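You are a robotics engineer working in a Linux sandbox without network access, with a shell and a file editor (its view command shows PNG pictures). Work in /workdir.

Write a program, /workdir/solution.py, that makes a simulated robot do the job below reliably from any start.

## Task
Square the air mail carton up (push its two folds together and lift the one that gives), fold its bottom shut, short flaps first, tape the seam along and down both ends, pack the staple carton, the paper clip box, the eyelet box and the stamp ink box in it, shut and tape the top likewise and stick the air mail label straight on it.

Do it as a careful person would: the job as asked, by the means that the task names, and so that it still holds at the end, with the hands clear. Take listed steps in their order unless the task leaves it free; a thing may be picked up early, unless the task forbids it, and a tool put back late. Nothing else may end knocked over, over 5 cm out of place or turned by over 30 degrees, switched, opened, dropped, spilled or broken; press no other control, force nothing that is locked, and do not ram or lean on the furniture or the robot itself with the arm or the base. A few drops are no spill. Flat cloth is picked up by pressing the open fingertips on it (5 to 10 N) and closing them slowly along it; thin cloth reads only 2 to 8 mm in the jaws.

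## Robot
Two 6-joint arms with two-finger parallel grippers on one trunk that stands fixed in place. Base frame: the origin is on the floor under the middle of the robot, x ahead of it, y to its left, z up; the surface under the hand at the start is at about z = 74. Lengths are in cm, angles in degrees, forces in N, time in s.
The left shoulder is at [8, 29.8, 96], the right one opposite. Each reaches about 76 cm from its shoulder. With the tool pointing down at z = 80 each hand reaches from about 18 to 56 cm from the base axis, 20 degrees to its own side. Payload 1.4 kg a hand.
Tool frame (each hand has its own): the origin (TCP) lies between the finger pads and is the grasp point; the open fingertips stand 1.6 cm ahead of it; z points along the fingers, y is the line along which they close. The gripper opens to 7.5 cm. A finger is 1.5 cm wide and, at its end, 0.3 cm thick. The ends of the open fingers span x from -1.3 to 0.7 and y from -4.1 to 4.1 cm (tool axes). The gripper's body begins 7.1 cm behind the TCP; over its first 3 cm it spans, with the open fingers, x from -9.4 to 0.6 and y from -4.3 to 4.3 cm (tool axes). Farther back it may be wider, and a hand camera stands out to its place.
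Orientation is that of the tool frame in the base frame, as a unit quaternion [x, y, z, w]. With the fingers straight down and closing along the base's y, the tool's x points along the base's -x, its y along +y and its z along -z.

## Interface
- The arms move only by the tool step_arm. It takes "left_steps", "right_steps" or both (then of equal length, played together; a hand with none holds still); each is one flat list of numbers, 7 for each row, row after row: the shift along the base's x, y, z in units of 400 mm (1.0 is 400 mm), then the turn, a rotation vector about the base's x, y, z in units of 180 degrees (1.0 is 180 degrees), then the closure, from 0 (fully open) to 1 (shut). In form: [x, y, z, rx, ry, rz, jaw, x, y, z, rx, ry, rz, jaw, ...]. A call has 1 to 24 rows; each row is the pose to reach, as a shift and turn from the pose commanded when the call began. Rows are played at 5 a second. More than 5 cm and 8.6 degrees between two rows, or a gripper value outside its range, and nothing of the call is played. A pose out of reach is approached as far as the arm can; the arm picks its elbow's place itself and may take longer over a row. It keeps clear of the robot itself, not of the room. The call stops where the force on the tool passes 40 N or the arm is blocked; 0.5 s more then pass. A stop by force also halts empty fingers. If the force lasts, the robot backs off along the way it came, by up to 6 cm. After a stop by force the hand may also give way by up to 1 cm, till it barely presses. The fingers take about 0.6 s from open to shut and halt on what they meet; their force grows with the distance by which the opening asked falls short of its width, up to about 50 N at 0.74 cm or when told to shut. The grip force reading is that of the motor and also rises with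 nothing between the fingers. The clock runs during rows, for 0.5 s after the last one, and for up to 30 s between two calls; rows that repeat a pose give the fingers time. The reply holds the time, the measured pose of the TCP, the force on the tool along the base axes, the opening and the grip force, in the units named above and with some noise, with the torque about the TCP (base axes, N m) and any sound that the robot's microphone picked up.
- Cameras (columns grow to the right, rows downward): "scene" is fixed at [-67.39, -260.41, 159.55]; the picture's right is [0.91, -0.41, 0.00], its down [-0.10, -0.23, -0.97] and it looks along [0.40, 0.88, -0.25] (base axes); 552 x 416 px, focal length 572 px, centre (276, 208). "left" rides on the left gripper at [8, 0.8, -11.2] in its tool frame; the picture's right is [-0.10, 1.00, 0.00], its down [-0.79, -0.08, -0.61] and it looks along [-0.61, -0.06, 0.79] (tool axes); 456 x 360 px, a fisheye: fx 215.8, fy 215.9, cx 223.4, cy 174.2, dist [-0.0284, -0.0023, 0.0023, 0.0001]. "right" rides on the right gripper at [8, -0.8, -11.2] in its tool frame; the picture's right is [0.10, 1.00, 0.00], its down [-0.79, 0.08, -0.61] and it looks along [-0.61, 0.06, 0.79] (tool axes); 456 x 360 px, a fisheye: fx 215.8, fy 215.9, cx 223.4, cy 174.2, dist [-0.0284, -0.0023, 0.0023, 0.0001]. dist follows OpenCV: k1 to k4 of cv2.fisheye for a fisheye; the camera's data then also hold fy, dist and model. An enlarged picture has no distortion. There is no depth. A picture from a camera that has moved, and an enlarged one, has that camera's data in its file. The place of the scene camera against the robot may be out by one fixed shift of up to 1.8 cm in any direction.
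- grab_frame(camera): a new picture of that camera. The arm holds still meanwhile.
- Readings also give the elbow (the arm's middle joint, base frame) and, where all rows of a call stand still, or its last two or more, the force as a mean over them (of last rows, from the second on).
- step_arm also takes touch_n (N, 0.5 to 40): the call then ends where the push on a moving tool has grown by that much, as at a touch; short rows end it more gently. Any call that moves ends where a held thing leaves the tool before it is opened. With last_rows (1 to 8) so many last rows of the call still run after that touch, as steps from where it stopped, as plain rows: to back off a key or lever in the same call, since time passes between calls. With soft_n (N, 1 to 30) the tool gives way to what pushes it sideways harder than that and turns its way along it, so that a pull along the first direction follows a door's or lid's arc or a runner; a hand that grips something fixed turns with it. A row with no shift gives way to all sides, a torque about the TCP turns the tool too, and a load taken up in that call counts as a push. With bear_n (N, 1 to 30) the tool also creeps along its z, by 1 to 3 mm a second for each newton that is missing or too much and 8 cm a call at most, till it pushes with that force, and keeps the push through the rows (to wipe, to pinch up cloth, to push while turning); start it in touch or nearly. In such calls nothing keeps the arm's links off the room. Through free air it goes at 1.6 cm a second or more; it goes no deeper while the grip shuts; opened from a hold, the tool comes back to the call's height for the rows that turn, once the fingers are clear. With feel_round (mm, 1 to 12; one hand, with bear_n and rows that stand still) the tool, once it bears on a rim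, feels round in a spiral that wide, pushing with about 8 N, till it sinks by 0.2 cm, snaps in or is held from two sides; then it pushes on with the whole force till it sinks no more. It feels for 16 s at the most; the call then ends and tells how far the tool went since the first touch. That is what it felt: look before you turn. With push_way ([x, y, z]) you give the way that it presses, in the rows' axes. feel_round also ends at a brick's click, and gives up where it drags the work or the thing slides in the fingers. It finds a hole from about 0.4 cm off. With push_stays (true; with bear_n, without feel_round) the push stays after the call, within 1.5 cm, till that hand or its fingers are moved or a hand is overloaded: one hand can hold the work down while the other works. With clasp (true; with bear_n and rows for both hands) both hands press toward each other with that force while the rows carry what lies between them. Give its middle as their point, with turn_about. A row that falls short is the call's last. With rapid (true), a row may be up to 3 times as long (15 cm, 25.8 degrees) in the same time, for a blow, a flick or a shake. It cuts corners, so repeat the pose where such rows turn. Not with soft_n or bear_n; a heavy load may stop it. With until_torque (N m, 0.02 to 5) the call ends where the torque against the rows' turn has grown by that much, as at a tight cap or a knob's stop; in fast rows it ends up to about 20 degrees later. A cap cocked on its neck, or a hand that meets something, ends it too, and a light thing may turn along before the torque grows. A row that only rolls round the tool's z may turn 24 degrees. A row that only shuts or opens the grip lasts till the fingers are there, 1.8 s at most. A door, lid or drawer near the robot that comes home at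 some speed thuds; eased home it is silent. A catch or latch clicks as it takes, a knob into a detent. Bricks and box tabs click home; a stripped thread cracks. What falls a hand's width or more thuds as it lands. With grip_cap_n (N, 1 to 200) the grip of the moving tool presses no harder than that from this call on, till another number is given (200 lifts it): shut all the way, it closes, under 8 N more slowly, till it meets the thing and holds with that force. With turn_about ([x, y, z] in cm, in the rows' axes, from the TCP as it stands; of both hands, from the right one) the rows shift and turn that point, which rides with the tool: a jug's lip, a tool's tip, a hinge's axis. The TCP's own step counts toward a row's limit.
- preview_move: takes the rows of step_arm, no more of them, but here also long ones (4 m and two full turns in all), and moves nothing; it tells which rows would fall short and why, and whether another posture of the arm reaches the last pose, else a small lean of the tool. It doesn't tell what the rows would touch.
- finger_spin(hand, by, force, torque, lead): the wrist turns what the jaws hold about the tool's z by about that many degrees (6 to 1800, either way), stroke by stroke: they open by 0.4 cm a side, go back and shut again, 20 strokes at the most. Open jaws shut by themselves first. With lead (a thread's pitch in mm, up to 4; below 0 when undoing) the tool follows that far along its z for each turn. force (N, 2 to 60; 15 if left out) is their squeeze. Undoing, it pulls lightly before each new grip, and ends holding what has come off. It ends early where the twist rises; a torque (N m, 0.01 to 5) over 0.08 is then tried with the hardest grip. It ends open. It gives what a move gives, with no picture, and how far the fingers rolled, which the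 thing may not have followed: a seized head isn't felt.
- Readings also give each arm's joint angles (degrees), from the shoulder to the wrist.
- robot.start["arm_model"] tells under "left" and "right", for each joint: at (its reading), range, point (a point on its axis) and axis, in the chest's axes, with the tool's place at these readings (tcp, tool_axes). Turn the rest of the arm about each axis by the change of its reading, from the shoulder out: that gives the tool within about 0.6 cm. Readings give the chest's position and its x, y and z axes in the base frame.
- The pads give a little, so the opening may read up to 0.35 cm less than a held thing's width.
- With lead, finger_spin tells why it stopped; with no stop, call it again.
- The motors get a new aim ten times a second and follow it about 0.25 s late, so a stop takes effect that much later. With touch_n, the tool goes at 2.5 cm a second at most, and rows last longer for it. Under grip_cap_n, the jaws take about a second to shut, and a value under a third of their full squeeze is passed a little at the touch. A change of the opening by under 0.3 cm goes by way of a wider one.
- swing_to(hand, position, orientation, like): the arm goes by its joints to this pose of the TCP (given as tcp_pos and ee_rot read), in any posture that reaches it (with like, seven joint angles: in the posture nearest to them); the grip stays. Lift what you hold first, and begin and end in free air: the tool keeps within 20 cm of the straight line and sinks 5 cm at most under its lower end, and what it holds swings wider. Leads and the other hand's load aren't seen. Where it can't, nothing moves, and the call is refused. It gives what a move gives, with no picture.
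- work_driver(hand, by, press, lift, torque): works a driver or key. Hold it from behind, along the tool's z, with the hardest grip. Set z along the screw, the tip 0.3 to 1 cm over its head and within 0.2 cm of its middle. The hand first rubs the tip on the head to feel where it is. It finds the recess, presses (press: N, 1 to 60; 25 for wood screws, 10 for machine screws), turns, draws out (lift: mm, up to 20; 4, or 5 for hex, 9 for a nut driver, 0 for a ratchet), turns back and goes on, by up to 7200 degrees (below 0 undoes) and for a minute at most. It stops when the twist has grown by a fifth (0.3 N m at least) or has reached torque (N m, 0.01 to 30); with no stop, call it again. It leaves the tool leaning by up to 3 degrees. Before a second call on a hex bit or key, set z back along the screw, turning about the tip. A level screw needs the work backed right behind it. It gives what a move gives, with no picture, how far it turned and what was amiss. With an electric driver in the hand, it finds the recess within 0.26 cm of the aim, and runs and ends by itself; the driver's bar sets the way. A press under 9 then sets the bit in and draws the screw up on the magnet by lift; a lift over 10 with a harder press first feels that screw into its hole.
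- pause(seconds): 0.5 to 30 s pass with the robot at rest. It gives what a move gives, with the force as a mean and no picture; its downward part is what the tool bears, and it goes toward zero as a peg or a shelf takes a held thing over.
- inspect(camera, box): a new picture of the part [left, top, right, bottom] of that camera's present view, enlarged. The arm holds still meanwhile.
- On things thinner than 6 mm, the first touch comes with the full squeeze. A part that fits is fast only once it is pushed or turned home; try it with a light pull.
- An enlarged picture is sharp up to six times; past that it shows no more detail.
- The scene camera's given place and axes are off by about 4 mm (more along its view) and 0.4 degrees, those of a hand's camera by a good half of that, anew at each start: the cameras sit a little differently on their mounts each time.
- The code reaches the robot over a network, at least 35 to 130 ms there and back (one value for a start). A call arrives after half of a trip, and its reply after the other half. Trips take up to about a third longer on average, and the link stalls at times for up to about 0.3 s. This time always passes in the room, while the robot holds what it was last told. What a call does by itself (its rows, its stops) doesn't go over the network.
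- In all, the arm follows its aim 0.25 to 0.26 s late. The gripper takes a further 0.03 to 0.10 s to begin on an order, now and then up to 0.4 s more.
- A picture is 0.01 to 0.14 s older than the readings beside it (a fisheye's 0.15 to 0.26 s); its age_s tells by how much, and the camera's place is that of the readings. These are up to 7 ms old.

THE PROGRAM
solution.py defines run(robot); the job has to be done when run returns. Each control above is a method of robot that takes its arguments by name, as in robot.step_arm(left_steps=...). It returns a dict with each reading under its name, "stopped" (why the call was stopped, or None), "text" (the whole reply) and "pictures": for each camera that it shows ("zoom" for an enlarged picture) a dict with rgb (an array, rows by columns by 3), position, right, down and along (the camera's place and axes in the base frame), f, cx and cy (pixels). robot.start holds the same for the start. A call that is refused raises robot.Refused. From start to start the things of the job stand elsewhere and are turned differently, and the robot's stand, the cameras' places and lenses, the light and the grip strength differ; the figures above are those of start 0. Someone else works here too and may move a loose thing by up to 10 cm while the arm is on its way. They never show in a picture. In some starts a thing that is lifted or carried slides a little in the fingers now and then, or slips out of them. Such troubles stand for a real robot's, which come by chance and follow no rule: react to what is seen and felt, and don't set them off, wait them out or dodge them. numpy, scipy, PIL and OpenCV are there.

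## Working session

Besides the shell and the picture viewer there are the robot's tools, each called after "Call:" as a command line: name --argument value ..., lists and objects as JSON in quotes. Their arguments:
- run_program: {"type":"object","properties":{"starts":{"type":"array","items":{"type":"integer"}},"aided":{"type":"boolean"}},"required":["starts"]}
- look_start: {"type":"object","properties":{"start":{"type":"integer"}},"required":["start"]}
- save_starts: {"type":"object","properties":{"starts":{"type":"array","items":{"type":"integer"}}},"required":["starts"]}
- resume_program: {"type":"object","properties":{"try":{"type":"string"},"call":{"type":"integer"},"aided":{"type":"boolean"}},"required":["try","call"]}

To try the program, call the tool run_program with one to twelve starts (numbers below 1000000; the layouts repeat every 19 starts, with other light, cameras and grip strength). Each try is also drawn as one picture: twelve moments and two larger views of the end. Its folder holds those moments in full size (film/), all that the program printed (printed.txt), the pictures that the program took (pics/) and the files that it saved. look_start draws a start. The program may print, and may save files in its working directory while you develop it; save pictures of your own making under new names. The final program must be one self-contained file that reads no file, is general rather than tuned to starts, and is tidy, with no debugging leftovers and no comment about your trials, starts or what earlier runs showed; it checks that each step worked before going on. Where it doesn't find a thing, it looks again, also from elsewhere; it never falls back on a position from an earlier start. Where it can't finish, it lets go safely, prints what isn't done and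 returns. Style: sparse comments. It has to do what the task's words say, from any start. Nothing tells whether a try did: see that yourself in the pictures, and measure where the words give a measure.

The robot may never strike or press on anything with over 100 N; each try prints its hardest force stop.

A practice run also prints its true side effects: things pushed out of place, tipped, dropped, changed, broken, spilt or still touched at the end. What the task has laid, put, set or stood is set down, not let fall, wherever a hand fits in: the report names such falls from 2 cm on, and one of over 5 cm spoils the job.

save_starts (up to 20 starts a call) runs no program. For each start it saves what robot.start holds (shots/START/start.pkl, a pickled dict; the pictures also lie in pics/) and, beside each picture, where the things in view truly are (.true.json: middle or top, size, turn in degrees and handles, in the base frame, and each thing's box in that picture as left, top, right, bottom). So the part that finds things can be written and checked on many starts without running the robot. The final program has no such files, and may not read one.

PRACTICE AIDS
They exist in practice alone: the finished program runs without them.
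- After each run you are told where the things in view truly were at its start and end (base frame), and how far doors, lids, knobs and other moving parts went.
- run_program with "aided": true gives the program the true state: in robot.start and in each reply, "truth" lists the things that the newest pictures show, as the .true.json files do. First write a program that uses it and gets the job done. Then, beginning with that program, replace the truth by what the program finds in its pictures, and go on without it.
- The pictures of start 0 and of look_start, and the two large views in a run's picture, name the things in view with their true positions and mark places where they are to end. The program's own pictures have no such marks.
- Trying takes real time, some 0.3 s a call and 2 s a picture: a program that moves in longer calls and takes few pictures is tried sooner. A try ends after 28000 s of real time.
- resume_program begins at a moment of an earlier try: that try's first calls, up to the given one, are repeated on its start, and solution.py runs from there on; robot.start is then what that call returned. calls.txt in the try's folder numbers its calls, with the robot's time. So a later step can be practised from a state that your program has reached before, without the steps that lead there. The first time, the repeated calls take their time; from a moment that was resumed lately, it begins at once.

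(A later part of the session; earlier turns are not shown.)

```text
truly, at the start (base frame, cm): air mail carton middle [35.6, 4.3, 74.2], turned -68.0 degrees; staple carton middle [43.1, 22.0, 75.5], turned 89.0 degrees; air mail carton inside top [31.5, 2.6, 81.3], turned -68.0 degrees; paper clip box middle [59.3, 27.5, 75.2], turned 130.0 degrees; eyelet box middle [54.3, 8.4, 75.4], turned 60.0 degrees; stamp ink box middle [58.7, 41.1, 75.7], turned -176.0 degrees; air mail label middle [49.0, -52.1, 81.5], turned -125.0 degrees; air mail carton back bottom flap middle [32.8, -11.9, 75.1], turned to 0.0 degrees (shut 90.0, open 0.0); air mail carton back wall middle [40.8, -8.7, 75.1], turned to 178.0 degrees (shut 90.0, open 0.0); air mail carton right bottom flap middle [34.5, -15.0, 74.4], turned to -0.0 degrees (shut 90.0, open 0.0); air mail carton right wall middle [42.2, -12.0, 74.4], turned to 2.0 degrees (shut 90.0, open 0.0); air mail carton front bottom flap middle [27.6, 1.1, 74.2], turned to 0.0 degrees (shut 90.0, open 0.0); air mail carton left bottom flap middle [26.7, 4.5, 74.8], turned to 0.0 degrees (shut 90.0, open 0.0); air mail carton left wall middle [34.3, 7.5, 74.8], turned to 2.0 degrees (shut 90.0, open 0.0); air mail carton back top flap middle [48.8, -5.5, 75.1], turned to 0.0 degrees (shut 90.0, open 0.0); air mail carton right top flap middle [49.8, -8.9, 74.4], turned to -0.0 degrees (shut 90.0, open 0.0)
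truly, at the end (base frame, cm): air mail carton middle [49.9, -0.8, 79.2], turned -112.0 degrees; air mail label middle [45.5, 0.5, 84.5], turned -22.0 degrees; blue tape gun middle [48.8, -38.1, 76.9], turned -5.0 degrees; air mail carton left top flap middle [46.0, 8.2, 83.8], turned to 91.1 degrees (shut 90.0, open 0.0); air mail carton right wall middle [39.0, -8.2, 79.2], turned to 87.3 degrees (shut 90.0, open 0.0); label feeder middle [51.1, -53.6, 77.7], turned -125.0 degrees; air mail carton left wall middle [47.2, 11.5, 79.2], turned to 87.3 degrees (shut 90.0, open 0.0); air mail carton right top flap middle [40.3, -4.9, 83.9], turned to 90.4 degrees (shut 90.0, open 0.0); air mail carton back top flap middle [39.6, 2.7, 84.3], turned to 89.9 degrees (shut 90.0, open 0.0); air mail carton back wall middle [36.3, 4.1, 79.2], turned to 92.7 degrees (shut 90.0, open 0.0); air mail carton right bottom flap middle [40.3, -4.9, 74.5], turned to 89.7 degrees (shut 90.0, open 0.0); air mail carton front top flap middle [46.6, 0.6, 84.3], turned to 90.3 degrees (shut 90.0, open 0.0)
truly, parts that move: air mail carton back bottom flap turns from 90 (shut) to 0 (open) degrees: 0 at the start, 0 to 90.4 on the way, 90 at the end; air mail carton back wall turns from 90 (shut) to 0 (open) degrees: 178 at the start, 45 to 178 on the way, 92.7 at the end; air mail carton right bottom flap turns from 90 (shut) to 0 (open) degrees: -0 at the start, -0 to 152.2 on the way, 89.7 at the end; air mail carton right wall turns from 90 (shut) to 0 (open) degrees: 2 at the start, 2 to 135 on the way, 87.3 at the end; air mail carton front bottom flap turns from 90 (shut) to 0 (open) degrees: 0 at the start, 0 to 90.4 on the way, 90 at the end; air mail carton left bottom flap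 turns from 90 (shut) to 0 (open) degrees: 0 at the start, 0 to 150.2 on the way, 89.7 at the end; air mail carton left wall turns from 90 (shut) to 0 (open) degrees: 2 at the start, 2 to 135 on the way, 87.3 at the end; air mail carton back top flap turns from 90 (shut) to 0 (open) degrees: 0 at the start, -10.2 to 90.4 on the way, 89.9 at the end
The carton is packed, taped and labelled.

start 228: the program ran to its end; ended at 919 s after 474 calls; force stops 0; side effects: none; picture: runs/069_start228/film.png
truly, at the start (base frame, cm): air mail carton middle [40.4, 1.4, 74.2], turned -58.0 degrees; staple carton middle [49.0, 23.6, 75.5], turned -156.0 degrees; air mail carton inside top [36.6, -1.0, 81.3], turned -58.0 degrees; paper clip box middle [36.1, 44.4, 75.2], turned -136.0 degrees; eyelet box middle [49.4, 41.7, 75.4], turned 97.0 degrees; stamp ink box middle [58.1, 33.5, 75.7], turned -85.0 degrees; air mail label middle [56.2, -54.6, 81.5], turned -69.0 degrees; air mail carton left wall middle [38.6, 4.4, 74.8], turned to 2.0 degrees (shut 90.0, open 0.0); air mail carton left top flap middle [45.6, 8.7, 74.8], turned to 0.0 degrees (shut 90.0, open 0.0); blue tape gun middle [50.5, -36.3, 76.9], turned 1.0 degrees; air mail carton left bottom flap middle [31.6, 0.0, 74.8], turned to 0.0 degrees (shut 90.0, open 0.0); air mail carton front top flap middle [47.8, 5.9, 74.2], turned to 0.0 degrees (shut 90.0, open 0.0); air mail carton right bottom flap middle [42.7, -17.8, 74.4], turned to -0.0 degrees (shut 90.0, open 0.0); air mail carton front bottom flap middle [33.1, -3.2, 74.2], turned to 0.0 degrees (shut 90.0, open 0.0); air mail carton back bottom flap middle [40.5, -15.0, 75.1], turned to 0.0 degrees (shut 90.0, open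 0.0); label feeder middle [58.6, -53.7, 77.7], turned -69.0 degrees
truly, at the end (base frame, cm): air mail carton middle [50.1, 0.4, 79.2], turned -102.0 degrees; air mail label middle [45.7, 0.0, 84.5], turned -12.0 degrees; blue tape gun middle [50.8, -36.4, 76.9], turned 1.0 degrees; air mail carton left top flap middle [44.7, 8.5, 83.8], turned to 91.8 degrees (shut 90.0, open 0.0); air mail carton left wall middle [45.3, 12.0, 79.2], turned to 87.2 degrees (shut 90.0, open 0.0); air mail carton right wall middle [40.7, -8.8, 79.2], turned to 87.2 degrees (shut 90.0, open 0.0); air mail carton right top flap middle [41.3, -5.3, 83.9], turned to 90.5 degrees (shut 90.0, open 0.0); air mail carton back top flap middle [39.4, 2.1, 84.3], turned to 89.9 degrees (shut 90.0, open 0.0); air mail carton back wall middle [35.9, 2.8, 79.2], turned to 92.8 degrees (shut 90.0, open 0.0); label feeder middle [58.6, -53.7, 77.7], turned -69.0 degrees; air mail carton front top flap middle [46.6, 1.1, 84.3], turned to 90.3 degrees (shut 90.0, open 0.0)
truly, parts that move: air mail carton left wall turns from 90 (shut) to 0 (open) degrees: 2 at the start, 2 to 135 on the way, 87.2 at the end; air mail carton left top flap turns from 90 (shut) to 0 (open) degrees: 0 at the start, 0 to 152.3 on the way, 91.8 at the end; air mail carton left bottom flap turns from 90 (shut) to 0 (open) degrees: 0 at the start, 0 to 154.5 on the way, 89.7 at the end; air mail carton front top flap turns from 90 (shut) to 0 (open) degrees: 0 at the start, -8.7 to 90.4 on the way, 90.3 at the end; air mail carton right bottom flap turns from 90 (shut) to 0 (open) degrees: -0 at the start, -0 to 150.9 on the way, 89.7 at the end; air mail carton front bottom flap turns from 90 (shut) to 0 (open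) degrees: 0 at the start, 0 to 90.4 on the way, 90 at the end; air mail carton back bottom flap turns from 90 (shut) to 0 (open) degrees: 0 at the start, 0 to 90.4 on the way, 90 at the end; air mail carton back wall turns from 90 (shut) to 0 (open) degrees: 178 at the start, 45 to 178 on the way, 92.8 at the end
The carton is packed, taped and labelled.

start 229: the program ran to its end; ended at 943 s after 479 calls; force stops 0; side effects: none; picture: runs/069_start229/film.png
truly, at the start (base frame, cm): air mail carton middle [25.1, 15.2, 74.2], turned -92.0 degrees; staple carton middle [22.6, 43.0, 75.5], turned -120.0 degrees; air mail carton inside top [20.6, 15.3, 81.3], turned -92.0 degrees; paper clip box middle [33.1, 40.1, 75.2], turned 62.0 degrees; eyelet box middle [50.4, 22.4, 75.4], turned -125.0 degrees; stamp ink box middle [46.8, 35.6, 75.7], turned -136.0 degrees; air mail label middle [43.5, -40.0, 81.5], turned -90.0 degrees; air mail carton back wall middle [24.7, 1.2, 75.1], turned to 178.0 degrees (shut 90.0, open 0.0); air mail carton back top flap middle [33.3, 0.9, 75.1], turned to 0.0 degrees (shut 90.0, open 0.0); air mail carton right wall middle [24.6, -2.3, 74.4], turned to 2.0 degrees (shut 90.0, open 0.0); air mail carton right top flap middle [32.8, -2.6, 74.4], turned to -0.0 degrees (shut 90.0, open 0.0); air mail carton back bottom flap middle [16.0, 1.4, 75.1], turned to 0.0 degrees (shut 90.0, open 0.0); air mail carton right bottom flap middle [16.3, -2.1, 74.4], turned to -0.0 degrees (shut 90.0, open 0.0); air mail carton front top flap middle [33.7, 14.9, 74.2], turned to 0.0 degrees (shut 90.0, open 0.0); air mail carton left wall middle [25.2, 18.7, 74.8], turned to 2.0 degrees (shut 90.0, open 0.0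); air mail carton left top flap middle [33.4, 18.4, 74.8], turned to 0.0 degrees (shut 90.0, open 0.0)
truly, at the end (base frame, cm): air mail carton middle [50.4, 0.5, 79.2], turned -103.0 degrees; air mail label middle [46.1, 0.8, 84.5], turned -14.0 degrees; blue tape gun middle [29.8, -26.6, 76.9], turned 10.0 degrees; label feeder middle [46.1, -40.0, 77.7], turned -90.0 degrees; air mail carton left top flap middle [45.0, 8.7, 83.7], turned to 92.9 degrees (shut 90.0, open 0.0); air mail carton left wall middle [45.6, 12.2, 79.2], turned to 87.3 degrees (shut 90.0, open 0.0); air mail carton right wall middle [40.9, -8.7, 79.2], turned to 87.3 degrees (shut 90.0, open 0.0); air mail carton right top flap middle [41.6, -5.1, 83.9], turned to 91.0 degrees (shut 90.0, open 0.0); air mail carton back top flap middle [39.7, 2.2, 84.3], turned to 90.0 degrees (shut 90.0, open 0.0); air mail carton back wall middle [36.2, 3.0, 79.2], turned to 92.7 degrees (shut 90.0, open 0.0); air mail carton front top flap middle [46.9, 1.3, 84.3], turned to 90.4 degrees (shut 90.0, open 0.0); air mail carton back bottom flap middle [39.7, 2.2, 74.2], turned to 90.0 degrees (shut 90.0, open 0.0)
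truly, parts that move: air mail carton back wall turns from 90 (shut) to 0 (open) degrees: 178 at the start, 45 to 178 on the way, 92.7 at the end; air mail carton back top flap turns from 90 (shut) to 0 (open) degrees: 0 at the start, -10.7 to 90.4 on the way, 90 at the end; air mail carton right wall turns from 90 (shut) to 0 (open) degrees: 2 at the start, 2 to 135 on the way, 87.3 at the end; air mail carton right top flap turns from 90 (shut) to 0 (open) degrees: -0 at the start, -2.1 to 151 on the way, 91 at the end; air mail carton back bottom flap turns from 90 (shut) to 0 (open) degrees: 0 at the start, 0 to 90.4 on the way, 90 at the end; air mail carton right bottom flap turns from 90 (shut) to 0 (open) degrees: -0 at the start, -0 to 151.4 on the way, 89.7 at the end; air mail carton front top flap turns from 90 (shut) to 0 (open) degrees: 0 at the start, -8.3 to 90.4 on the way, 90.4 at the end; air mail carton left wall turns from 90 (shut) to 0 (open) degrees: 2 at the start, 2 to 135 on the way, 87.3 at the end
The carton is packed, taped and labelled.

start 230: the program ran to its end; ended at 927 s after 493 calls; force stops 0; side effects: none; picture: runs/069_start230/film.png
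truly, at the start (base frame, cm): air mail carton middle [46.5, 9.7, 74.2], turned -44.0 degrees; staple carton middle [38.7, 27.3, 75.5], turned 158.0 degrees; air mail carton inside top [43.3, 6.5, 81.3], turned -44.0 degrees; paper clip box middle [44.6, 41.4, 75.2], turned 88.0 degrees; eyelet box middle [53.0, 29.4, 75.4], turned -172.0 degrees; stamp ink box middle [67.6, 33.5, 75.7], turned 0.0 degrees; air mail label middle [49.5, -43.1, 81.5], turned -82.0 degrees; air mail carton front bottom flap middle [40.4, 3.5, 74.2], turned to 0.0 degrees (shut 90.0, open 0.0); air mail carton left bottom flap middle [38.2, 6.2, 74.8], turned to 0.0 degrees (shut 90.0, open 0.0); air mail carton back bottom flap middle [50.4, -6.3, 75.1], turned to 0.0 degrees (shut 90.0, open 0.0); air mail carton right bottom flap middle [53.2, -8.5, 74.4], turned to -0.0 degrees (shut 90.0, open 0.0); air mail carton left wall middle [43.9, 12.1, 74.8], turned to 2.0 degrees (shut 90.0, open 0.0); air mail carton back wall middle [56.4, -0.1, 75.1], turned to 178.0 degrees (shut 90.0, open 0.0); blue tape gun middle [53.4, -24.6, 76.9], turned 11.0 degrees; air mail carton left top flap middle [49.7, 18.0, 74.8], turned to 0.0 degrees (shut 90.0, open 0.0); air mail carton front top flap middle [52.5, 15.8, 74.2], turned to 0.0 degrees (shut 90.0, open 0.0)
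truly, at the end (base frame, cm): air mail label middle [45.7, 0.8, 84.5], turned -13.0 degrees; label feeder middle [52.0, -42.8, 77.7], turned -82.0 degrees; air mail carton left top flap middle [44.7, 8.6, 83.9], turned to 90.2 degrees (shut 90.0, open 0.0); air mail carton left wall middle [45.3, 12.2, 79.2], turned to 87.3 degrees (shut 90.0, open 0.0); air mail carton right wall middle [40.7, -8.7, 79.2], turned to 87.3 degrees (shut 90.0, open 0.0); air mail carton right top flap middle [41.3, -5.2, 83.8], turned to 92.0 degrees (shut 90.0, open 0.0); air mail carton back top flap middle [39.4, 2.2, 84.3], turned to 89.9 degrees (shut 90.0, open 0.0); blue tape gun middle [55.3, -24.5, 76.9], turned 12.0 degrees; air mail carton back wall middle [35.9, 3.0, 79.2], turned to 92.7 degrees (shut 90.0, open 0.0); air mail carton front top flap middle [46.6, 1.3, 84.3], turned to 90.3 degrees (shut 90.0, open 0.0)
truly, parts that move: air mail carton front bottom flap turns from 90 (shut) to 0 (open) degrees: 0 at the start, 0 to 90.4 on the way, 90 at the end; air mail carton left bottom flap turns from 90 (shut) to 0 (open) degrees: 0 at the start, 0 to 149.5 on the way, 89.7 at the end; air mail carton back bottom flap turns from 90 (shut) to 0 (open) degrees: 0 at the start, 0 to 90.4 on the way, 90 at the end; air mail carton right bottom flap turns from 90 (shut) to 0 (open) degrees: -0 at the start, -0 to 154.9 on the way, 89.7 at the end; air mail carton left wall turns from 90 (shut) to 0 (open) degrees: 2 at the start, 2 to 135 on the way, 87.3 at the end; air mail carton back wall turns from 90 (shut) to 0 (open) degrees: 178 at the start, 45 to 178 on the way, 92.7 at the end; air mail carton left top flap turns from 90 (shut) to 0 (open) degrees: 0 at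 the start, 0 to 149.5 on the way, 90.2 at the end; air mail carton front top flap turns from 90 (shut) to 0 (open) degrees: 0 at the start, -11 to 90.4 on the way, 90.3 at the end
The carton is packed, taped and labelled.

start 231: the program ran to its end; ended at 936 s after 496 calls; force stops 0; side effects: none; picture: runs/069_start231/film.png
truly, at the start (base frame, cm): staple carton middle [55.9, 44.6, 75.5], turned -71.0 degrees; air mail carton inside top [51.3, 5.8, 81.3], turned -138.0 degrees; paper clip box middle [34.8, 41.2, 75.2], turned -31.0 degrees; eyelet box middle [31.6, 26.9, 75.4], turned 94.0 degrees; stamp ink box middle [63.4, 28.2, 75.7], turned -180.0 degrees; air mail label middle [58.5, -50.0, 81.5], turned -90.0 degrees; air mail carton right bottom flap middle [35.7, -3.0, 74.4], turned to -0.0 degrees (shut 90.0, open 0.0); air mail carton right wall middle [41.2, -9.2, 74.4], turned to 2.0 degrees (shut 90.0, open 0.0); air mail carton back bottom flap middle [38.1, -0.4, 75.1], turned to 0.0 degrees (shut 90.0, open 0.0); air mail carton back wall middle [43.8, -6.9, 75.1], turned to 178.0 degrees (shut 90.0, open 0.0); air mail carton right top flap middle [46.7, -15.3, 74.4], turned to -0.0 degrees (shut 90.0, open 0.0); air mail carton back top flap middle [49.6, -13.3, 75.1], turned to 0.0 degrees (shut 90.0, open 0.0); air mail carton front bottom flap middle [48.5, 8.9, 74.2], turned to 0.0 degrees (shut 90.0, open 0.0); air mail carton left bottom flap middle [51.4, 10.9, 74.8], turned to 0.0 degrees (shut 90.0, open 0.0); air mail carton left wall middle [56.9, 4.8, 74.8], turned to 2.0 degrees (shut 90.0, open 0.0); air mail carton front top flap middle [60.0, -4.0, 74.2], turned to 0.0 degrees (shut 90.0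, open 0.0)
truly, at the end (base frame, cm): air mail carton middle [50.1, 0.7, 79.2], turned -102.0 degrees; air mail label middle [45.9, 0.9, 84.5], turned -13.0 degrees; blue tape gun middle [45.0, -36.9, 76.9], turned 10.0 degrees; air mail carton left top flap middle [44.7, 8.8, 83.7], turned to 93.8 degrees (shut 90.0, open 0.0); air mail carton left wall middle [45.3, 12.3, 79.2], turned to 87.3 degrees (shut 90.0, open 0.0); air mail carton right wall middle [40.7, -8.6, 79.2], turned to 87.3 degrees (shut 90.0, open 0.0); air mail carton right top flap middle [41.3, -5.1, 83.8], turned to 91.7 degrees (shut 90.0, open 0.0); air mail carton back top flap middle [39.4, 2.3, 84.3], turned to 90.0 degrees (shut 90.0, open 0.0); air mail carton back wall middle [35.9, 3.1, 79.2], turned to 92.7 degrees (shut 90.0, open 0.0); air mail carton front top flap middle [46.6, 1.4, 84.3], turned to 90.4 degrees (shut 90.0, open 0.0); label feeder middle [61.1, -50.0, 77.7], turned -90.0 degrees
truly, parts that move: air mail carton right bottom flap turns from 90 (shut) to 0 (open) degrees: -0 at the start, -0 to 150 on the way, 89.7 at the end; air mail carton right wall turns from 90 (shut) to 0 (open) degrees: 2 at the start, 2 to 135 on the way, 87.3 at the end; air mail carton back bottom flap turns from 90 (shut) to 0 (open) degrees: 0 at the start, 0 to 90.4 on the way, 90 at the end; air mail carton back wall turns from 90 (shut) to 0 (open) degrees: 178 at the start, 45 to 178 on the way, 92.7 at the end; air mail carton right top flap turns from 90 (shut) to 0 (open) degrees: -0 at the start, -2.1 to 152 on the way, 91.7 at the end; air mail carton back top flap turns from 90 (shut) to 0 (open) degrees: 0 at the start, -10.4 to 90.4 on the way, 90 at the end;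 air mail carton front bottom flap turns from 90 (shut) to 0 (open) degrees: 0 at the start, 0 to 90.4 on the way, 90 at the end; air mail carton left bottom flap turns from 90 (shut) to 0 (open) degrees: 0 at the start, 0 to 154.8 on the way, 89.7 at the end
The carton is packed, taped and labelled.

start 232: the program ran to its end; ended at 880 s after 448 calls; force stops 0; side effects: none; picture: runs/069_start232/film.png
truly, at the start (base frame, cm): staple carton middle [28.8, 49.4, 75.5], turned -51.0 degrees; air mail carton inside top [35.5, 17.0, 81.3], turned -90.0 degrees; paper clip box middle [38.0, 52.9, 75.2], turned 113.0 degrees; eyelet box middle [51.8, 34.5, 75.4], turned 41.0 degrees; stamp ink box middle [52.1, 46.6, 75.7], turned -137.0 degrees; air mail label middle [53.5, -35.0, 81.5], turned -90.0 degrees; air mail carton back bottom flap middle [31.4, 3.0, 75.1], turned to 0.0 degrees (shut 90.0, open 0.0); air mail carton right bottom flap middle [31.8, -0.5, 74.4], turned to -0.0 degrees (shut 90.0, open 0.0); air mail carton back wall middle [40.0, 3.0, 75.1], turned to 178.0 degrees (shut 90.0, open 0.0); air mail carton right wall middle [40.0, -0.5, 74.4], turned to 2.0 degrees (shut 90.0, open 0.0); air mail carton front bottom flap middle [31.4, 17.0, 74.2], turned to 0.0 degrees (shut 90.0, open 0.0); air mail carton left bottom flap middle [31.8, 20.5, 74.8], turned to 0.0 degrees (shut 90.0, open 0.0); air mail carton left wall middle [40.0, 20.5, 74.8], turned to 2.0 degrees (shut 90.0, open 0.0); air mail carton back top flap middle [48.6, 3.0, 75.1], turned to 0.0 degrees (shut 90.0, open 0.0); air mail carton right top flap middle [48.2, -0.5, 74.4], turned to -0.0 degrees (shut 90.0, open 0.0); air mail carton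 left top flap middle [48.2, 20.5, 74.8], turned to 0.0 degrees (shut 90.0, open 0.0)
truly, at the end (base frame, cm): air mail carton middle [50.0, 1.4, 79.2], turned -113.0 degrees; air mail label middle [45.3, 2.6, 84.5], turned -23.0 degrees; blue tape gun middle [40.1, -21.6, 76.9], turned 10.0 degrees; air mail carton left top flap middle [46.1, 10.4, 83.9], turned to 90.3 degrees (shut 90.0, open 0.0); label feeder middle [56.1, -35.0, 77.7], turned -90.0 degrees; air mail carton left wall middle [47.3, 13.7, 79.2], turned to 87.4 degrees (shut 90.0, open 0.0); air mail carton back top flap middle [39.8, 4.9, 84.3], turned to 89.9 degrees (shut 90.0, open 0.0); air mail carton back wall middle [36.5, 6.3, 79.2], turned to 92.6 degrees (shut 90.0, open 0.0); air mail carton right wall middle [39.1, -6.0, 79.2], turned to 87.4 degrees (shut 90.0, open 0.0); air mail carton right top flap middle [40.3, -2.7, 83.9], turned to 90.3 degrees (shut 90.0, open 0.0); air mail carton front top flap middle [46.7, 2.7, 84.3], turned to 90.3 degrees (shut 90.0, open 0.0)
truly, parts that move: air mail carton back bottom flap turns from 90 (shut) to 0 (open) degrees: 0 at the start, 0 to 90.3 on the way, 90 at the end; air mail carton right bottom flap turns from 90 (shut) to 0 (open) degrees: -0 at the start, -0 to 153.9 on the way, 89.7 at the end; air mail carton back wall turns from 90 (shut) to 0 (open) degrees: 178 at the start, 45 to 178 on the way, 92.6 at the end; air mail carton right wall turns from 90 (shut) to 0 (open) degrees: 2 at the start, 2 to 135 on the way, 87.4 at the end; air mail carton front bottom flap turns from 90 (shut) to 0 (open) degrees: 0 at the start, 0 to 90.4 on the way, 90 at the end; air mail carton left bottom flap turns from 90 (shut)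 to 0 (open) degrees: 0 at the start, 0 to 151.1 on the way, 89.7 at the end; air mail carton left wall turns from 90 (shut) to 0 (open) degrees: 2 at the start, 2 to 135 on the way, 87.4 at the end; air mail carton back top flap turns from 90 (shut) to 0 (open) degrees: 0 at the start, -9.9 to 90.4 on the way, 89.9 at the end
The carton is packed, taped and labelled.

start 233: the program ran to its end; ended at 910 s after 489 calls; force stops 0; side effects: none; picture: runs/069_start233/film.png
truly, at the start (base frame, cm): air mail carton middle [35.2, 8.9, 74.2], turned -31.0 degrees; staple carton middle [46.1, 36.9, 75.5], turned 96.0 degrees; air mail carton inside top [32.9, 5.1, 81.3], turned -31.0 degrees; paper clip box middle [24.1, 38.2, 75.2], turned -6.0 degrees; eyelet box middle [47.2, 23.6, 75.4], turned 83.0 degrees; stamp ink box middle [37.8, 45.5, 75.7], turned -73.0 degrees; air mail label middle [57.9, -26.3, 81.5], turned -107.0 degrees; air mail carton left bottom flap middle [27.9, 3.7, 74.8], turned to 0.0 degrees (shut 90.0, open 0.0); air mail carton front bottom flap middle [30.7, 1.5, 74.2], turned to 0.0 degrees (shut 90.0, open 0.0); air mail carton left wall middle [32.2, 10.7, 74.8], turned to 2.0 degrees (shut 90.0, open 0.0); air mail carton back bottom flap middle [42.6, -5.8, 75.1], turned to 0.0 degrees (shut 90.0, open 0.0); blue tape gun middle [35.0, -21.8, 76.9], turned 26.0 degrees; air mail carton right bottom flap middle [45.8, -7.3, 74.4], turned to -0.0 degrees (shut 90.0, open 0.0); air mail carton back wall middle [47.1, 1.6, 75.1], turned to 178.0 degrees (shut 90.0, open 0.0); air mail carton left top flap middle [36.5, 17.7, 74.8], turned to 0.0 degrees (shut 90.0, open 0.0); air mail carton front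 top flap middle [39.7, 16.2, 74.2], turned to 0.0 degrees (shut 90.0, open 0.0)
truly, at the end (base frame, cm): air mail carton middle [49.7, -0.9, 79.2], turned -112.0 degrees; air mail label middle [45.0, 0.2, 84.5], turned -22.0 degrees; blue tape gun middle [35.4, -21.8, 76.9], turned 26.0 degrees; air mail carton left top flap middle [45.8, 8.2, 83.8], turned to 92.4 degrees (shut 90.0, open 0.0); air mail carton right wall middle [38.8, -8.2, 79.2], turned to 87.6 degrees (shut 90.0, open 0.0); air mail carton left wall middle [47.0, 11.5, 79.2], turned to 87.6 degrees (shut 90.0, open 0.0); air mail carton right top flap middle [40.1, -4.9, 83.8], turned to 92.0 degrees (shut 90.0, open 0.0); air mail carton back top flap middle [39.5, 2.7, 84.3], turned to 89.9 degrees (shut 90.0, open 0.0); air mail carton back wall middle [36.2, 4.1, 79.2], turned to 92.4 degrees (shut 90.0, open 0.0); label feeder middle [60.4, -27.0, 77.7], turned -107.0 degrees; air mail carton front top flap middle [46.4, 0.5, 84.3], turned to 90.4 degrees (shut 90.0, open 0.0); air mail carton back bottom flap middle [39.5, 2.7, 74.2], turned to 90.0 degrees (shut 90.0, open 0.0)
truly, parts that move: air mail carton left bottom flap turns from 90 (shut) to 0 (open) degrees: 0 at the start, 0 to 150.5 on the way, 89.7 at the end; air mail carton front bottom flap turns from 90 (shut) to 0 (open) degrees: 0 at the start, 0 to 90.4 on the way, 90 at the end; air mail carton left wall turns from 90 (shut) to 0 (open) degrees: 2 at the start, 2 to 135 on the way, 87.6 at the end; air mail carton back bottom flap turns from 90 (shut) to 0 (open) degrees: 0 at the start, 0 to 90.4 on the way, 90 at the end; air mail carton right bottom flap turns from 90 (shut) to 0 (open) degrees: -0 at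 the start, -0.1 to 151.3 on the way, 89.7 at the end; air mail carton back wall turns from 90 (shut) to 0 (open) degrees: 178 at the start, 45 to 178 on the way, 92.4 at the end; air mail carton left top flap turns from 90 (shut) to 0 (open) degrees: 0 at the start, 0 to 153.4 on the way, 92.4 at the end; air mail carton front top flap turns from 90 (shut) to 0 (open) degrees: 0 at the start, -7.1 to 90.4 on the way, 90.4 at the end
The carton is packed, taped and labelled.

start 234: the program ran to its end; ended at 975 s after 532 calls; force stops 0; side effects: none; picture: runs/069_start234/film.png
truly, at the start (base frame, cm): air mail carton middle [32.2, 3.7, 74.2], turned -94.0 degrees; staple carton middle [33.9, 25.0, 75.5], turned 38.0 degrees; air mail carton inside top [27.7, 4.1, 81.3], turned -94.0 degrees; paper clip box middle [60.2, 35.9, 75.2], turned -121.0 degrees; eyelet box middle [28.7, 34.5, 75.4], turned 102.0 degrees; stamp ink box middle [46.0, 52.0, 75.7], turned -17.0 degrees; air mail label middle [57.0, -41.1, 81.5], turned -102.0 degrees; air mail carton back wall middle [31.1, -10.2, 75.1], turned to 178.0 degrees (shut 90.0, open 0.0); air mail carton back bottom flap middle [22.5, -9.6, 75.1], turned to 0.0 degrees (shut 90.0, open 0.0); air mail carton right bottom flap middle [22.7, -13.1, 74.4], turned to -0.0 degrees (shut 90.0, open 0.0); air mail carton right wall middle [30.9, -13.8, 74.4], turned to 2.0 degrees (shut 90.0, open 0.0); air mail carton front bottom flap middle [23.6, 4.4, 74.2], turned to 0.0 degrees (shut 90.0, open 0.0); air mail carton left bottom flap middle [24.2, 7.8, 74.8], turned to 0.0 degrees (shut 90.0, open 0.0); air mail carton left wall middle [32.4, 7.2, 74.8], turned to 2.0 degrees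 (shut 90.0, open 0.0); air mail carton back top flap middle [39.8, -10.9, 75.1], turned to 0.0 degrees (shut 90.0, open 0.0); air mail carton front top flap middle [40.8, 3.1, 74.2], turned to 0.0 degrees (shut 90.0, open 0.0)
truly, at the end (base frame, cm): air mail carton middle [43.7, -0.7, 79.2], turned -113.0 degrees; air mail label middle [39.8, 0.9, 84.5], turned -24.0 degrees; blue tape gun middle [34.0, -30.0, 76.9], turned 16.0 degrees; air mail carton left top flap middle [39.8, 8.3, 83.8], turned to 91.4 degrees (shut 90.0, open 0.0); air mail carton left wall middle [41.0, 11.6, 79.2], turned to 87.5 degrees (shut 90.0, open 0.0); air mail carton right wall middle [32.8, -8.1, 79.2], turned to 87.5 degrees (shut 90.0, open 0.0); air mail carton right top flap middle [34.0, -4.7, 83.9], turned to 90.0 degrees (shut 90.0, open 0.0); air mail carton back top flap middle [33.5, 2.9, 84.3], turned to 89.9 degrees (shut 90.0, open 0.0); air mail carton back wall middle [30.2, 4.3, 79.2], turned to 92.5 degrees (shut 90.0, open 0.0); label feeder middle [59.5, -41.7, 77.7], turned -102.0 degrees; air mail carton front top flap middle [40.4, 0.6, 84.3], turned to 90.3 degrees (shut 90.0, open 0.0)
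truly, parts that move: air mail carton back wall turns from 90 (shut) to 0 (open) degrees: 178 at the start, 45 to 178 on the way, 92.5 at the end; air mail carton back bottom flap turns from 90 (shut) to 0 (open) degrees: 0 at the start, 0 to 90.4 on the way, 90 at the end; air mail carton right bottom flap turns from 90 (shut) to 0 (open) degrees: -0 at the start, -0 to 154 on the way, 89.7 at the end; air mail carton right wall turns from 90 (shut) to 0 (open) degrees: 2 at the start, 2 to 135 on the way, 87.5 at the end; air mail carton front bottom flap turns from 90 (shut) to 0 (open) degrees: 0 at the start, 0 to 90.4 on the way, 90 at the end; air mail carton left bottom flap turns from 90 (shut) to 0 (open) degrees: 0 at the start, 0 to 153.2 on the way, 89.7 at the end; air mail carton left wall turns from 90 (shut) to 0 (open) degrees: 2 at the start, 2 to 135 on the way, 87.5 at the end; air mail carton back top flap turns from 90 (shut) to 0 (open) degrees: 0 at the start, -12.3 to 90.4 on the way, 89.9 at the end
The carton is packed, taped and labelled.

start 235: the program ran to its end; ended at 1012 s after 557 calls; force stops 0; side effects: none; picture: runs/069_start235/film.png
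truly, at the start (base frame, cm): air mail carton middle [30.6, 7.4, 74.2], turned -72.0 degrees; staple carton middle [29.7, 23.6, 75.5], turned -3.0 degrees; air mail carton inside top [26.4, 6.0, 81.3], turned -72.0 degrees; paper clip box middle [55.7, 38.8, 75.2], turned 129.0 degrees; eyelet box middle [45.7, 25.7, 75.4], turned 149.0 degrees; stamp ink box middle [43.5, 36.2, 75.7], turned -28.0 degrees; air mail label middle [58.0, -39.7, 81.5], turned -103.0 degrees; air mail carton back bottom flap middle [26.8, -8.5, 75.1], turned to 0.0 degrees (shut 90.0, open 0.0); air mail carton back wall middle [35.0, -5.8, 75.1], turned to 178.0 degrees (shut 90.0, open 0.0); air mail carton front bottom flap middle [22.4, 4.7, 74.2], turned to 0.0 degrees (shut 90.0, open 0.0); air mail carton right bottom flap middle [28.3, -11.8, 74.4], turned to -0.0 degrees (shut 90.0, open 0.0); air mail carton left bottom flap middle [21.7, 8.2, 74.8], turned to 0.0 degrees (shut 90.0, open 0.0); air mail carton right wall middle [36.1, -9.2, 74.4], turned to 2.0 degrees (shut 90.0, open 0.0); air mail carton left wall middle [29.5, 10.8, 74.8], turned to 2.0 degrees (shut 90.0, open 0.0); air mail carton back top flap middle [43.2, -3.1, 75.1], turned to 0.0 degrees (shut 90.0, open 0.0); air mail carton left top flap middle [37.4, 13.4, 74.8], turned to 0.0 degrees (shut 90.0, open 0.0)
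truly, at the end (base frame, cm): air mail label middle [45.8, 0.8, 84.5], turned -24.0 degrees; blue tape gun middle [34.1, -27.1, 76.9], turned 12.0 degrees; air mail carton left top flap middle [46.0, 8.7, 83.8], turned to 92.6 degrees (shut 90.0, open 0.0); air mail carton right wall middle [38.9, -7.6, 79.2], turned to 87.3 degrees (shut 90.0, open 0.0); air mail carton left wall middle [47.2, 12.1, 79.2], turned to 87.3 degrees (shut 90.0, open 0.0); air mail carton right top flap middle [40.1, -4.3, 83.9], turned to 90.5 degrees (shut 90.0, open 0.0); air mail carton back top flap middle [39.6, 3.3, 84.3], turned to 90.0 degrees (shut 90.0, open 0.0); air mail carton back wall middle [36.3, 4.7, 79.2], turned to 92.7 degrees (shut 90.0, open 0.0); label feeder middle [60.5, -40.3, 77.7], turned -103.0 degrees; air mail carton front top flap middle [46.5, 1.1, 84.3], turned to 90.3 degrees (shut 90.0, open 0.0)
truly, parts that move: air mail carton back bottom flap turns from 90 (shut) to 0 (open) degrees: 0 at the start, 0 to 90.4 on the way, 90 at the end; air mail carton back wall turns from 90 (shut) to 0 (open) degrees: 178 at the start, 45 to 178 on the way, 92.7 at the end; air mail carton front bottom flap turns from 90 (shut) to 0 (open) degrees: 0 at the start, 0 to 90.4 on the way, 90 at the end; air mail carton right bottom flap turns from 90 (shut) to 0 (open) degrees: -0 at the start, -0 to 152 on the way, 89.7 at the end; air mail carton left bottom flap turns from 90 (shut) to 0 (open) degrees: 0 at the start, 0 to 151.5 on the way, 89.7 at the end; air mail carton right wall turns from 90 (shut) to 0 (open) degrees: 2 at the start, 2 to 135 on the way, 87.3 at the end; air mail carton left wall turns from 90 (shut) to 0 (open) degrees: 2 at the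 start, 2 to 135 on the way, 87.3 at the end; air mail carton back top flap turns from 90 (shut) to 0 (open) degrees: 0 at the start, -11 to 90.4 on the way, 90 at the end
The carton is packed, taped and labelled.
```

```bash
cd /workdir && cmp solution.py dev/final_v4.py && echo same; ls runs/069_start225 runs/069_start225/pics | head -80; cat runs/069_start225/printed.txt; cat dev/lv.py
```

```text
same
runs/069_start225:
calls.txt
film
film.png
pics
printed.txt
solution.py

runs/069_start225/pics:
000_left.json
000_left.png
000_right.json
000_right.png
000_scene.json
000_scene.png
002_left.json
002_left.png
003_right.json
003_right.png
005_left.json
005_left.png
007_right.json
007_right.png
009_left.json
009_left.png
010_right.json
010_right.png
013_left.json
013_left.png
014_right.json
014_right.png
018_left.json
018_left.png
019_right.json
019_right.png
021_left.json
021_left.png
022_right.json
022_right.png
026_left.json
026_left.png
027_right.json
027_right.png
030_left.json
030_left.png
031_right.json
031_right.png
035_right.json
035_right.png
055_left.json
055_left.png
056_right.json
056_right.png
059_right.json
059_right.png
079_left.json
079_left.png
080_right.json
080_right.png
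083_left.json
083_left.png
084_right.json
084_right.png
086_left.json
086_left.png
087_right.json
087_right.png
090_left.json
090_left.png
091_right.json
091_right.png
093_right.json
093_right.png
096_left.json
096_left.png
097_right.json
097_right.png
099_left.json
099_left.png
100_right.json
Stopped: the gun is not to be seen. Not done: make room, square the carton up, turn its bottom up, fold the bottom shut, tape the bottom, stand the carton on its bottom, pack the boxes, fold the top shut, tape the top, stick the label on, put the tape gun back.
exec(open('/workdir/dev/rs.py').read().split("if __name__")[0])
def callpic(run,call):
    d='/workdir/runs/'+run
    g=[int(l.split()[0]) for l in open(d+'/calls.txt') if 'grab' in l]
    return sorted(glob.glob(d+'/pics/*.png'))[3:][g.index(call)]
def view_of(b,f,width):
    h='right' if f.endswith('right.png') else 'left'
    v=View(pic(f),b.eyes.casts[h]); v.hand,v.tool=h,v.pose@b.eyes.mounts[h].inv()
    v.others=NOTHING; v.fingers=hand_balls(h,width)[6:]+(0,0,0,.6)
    return b.eyes.righted(v)
```

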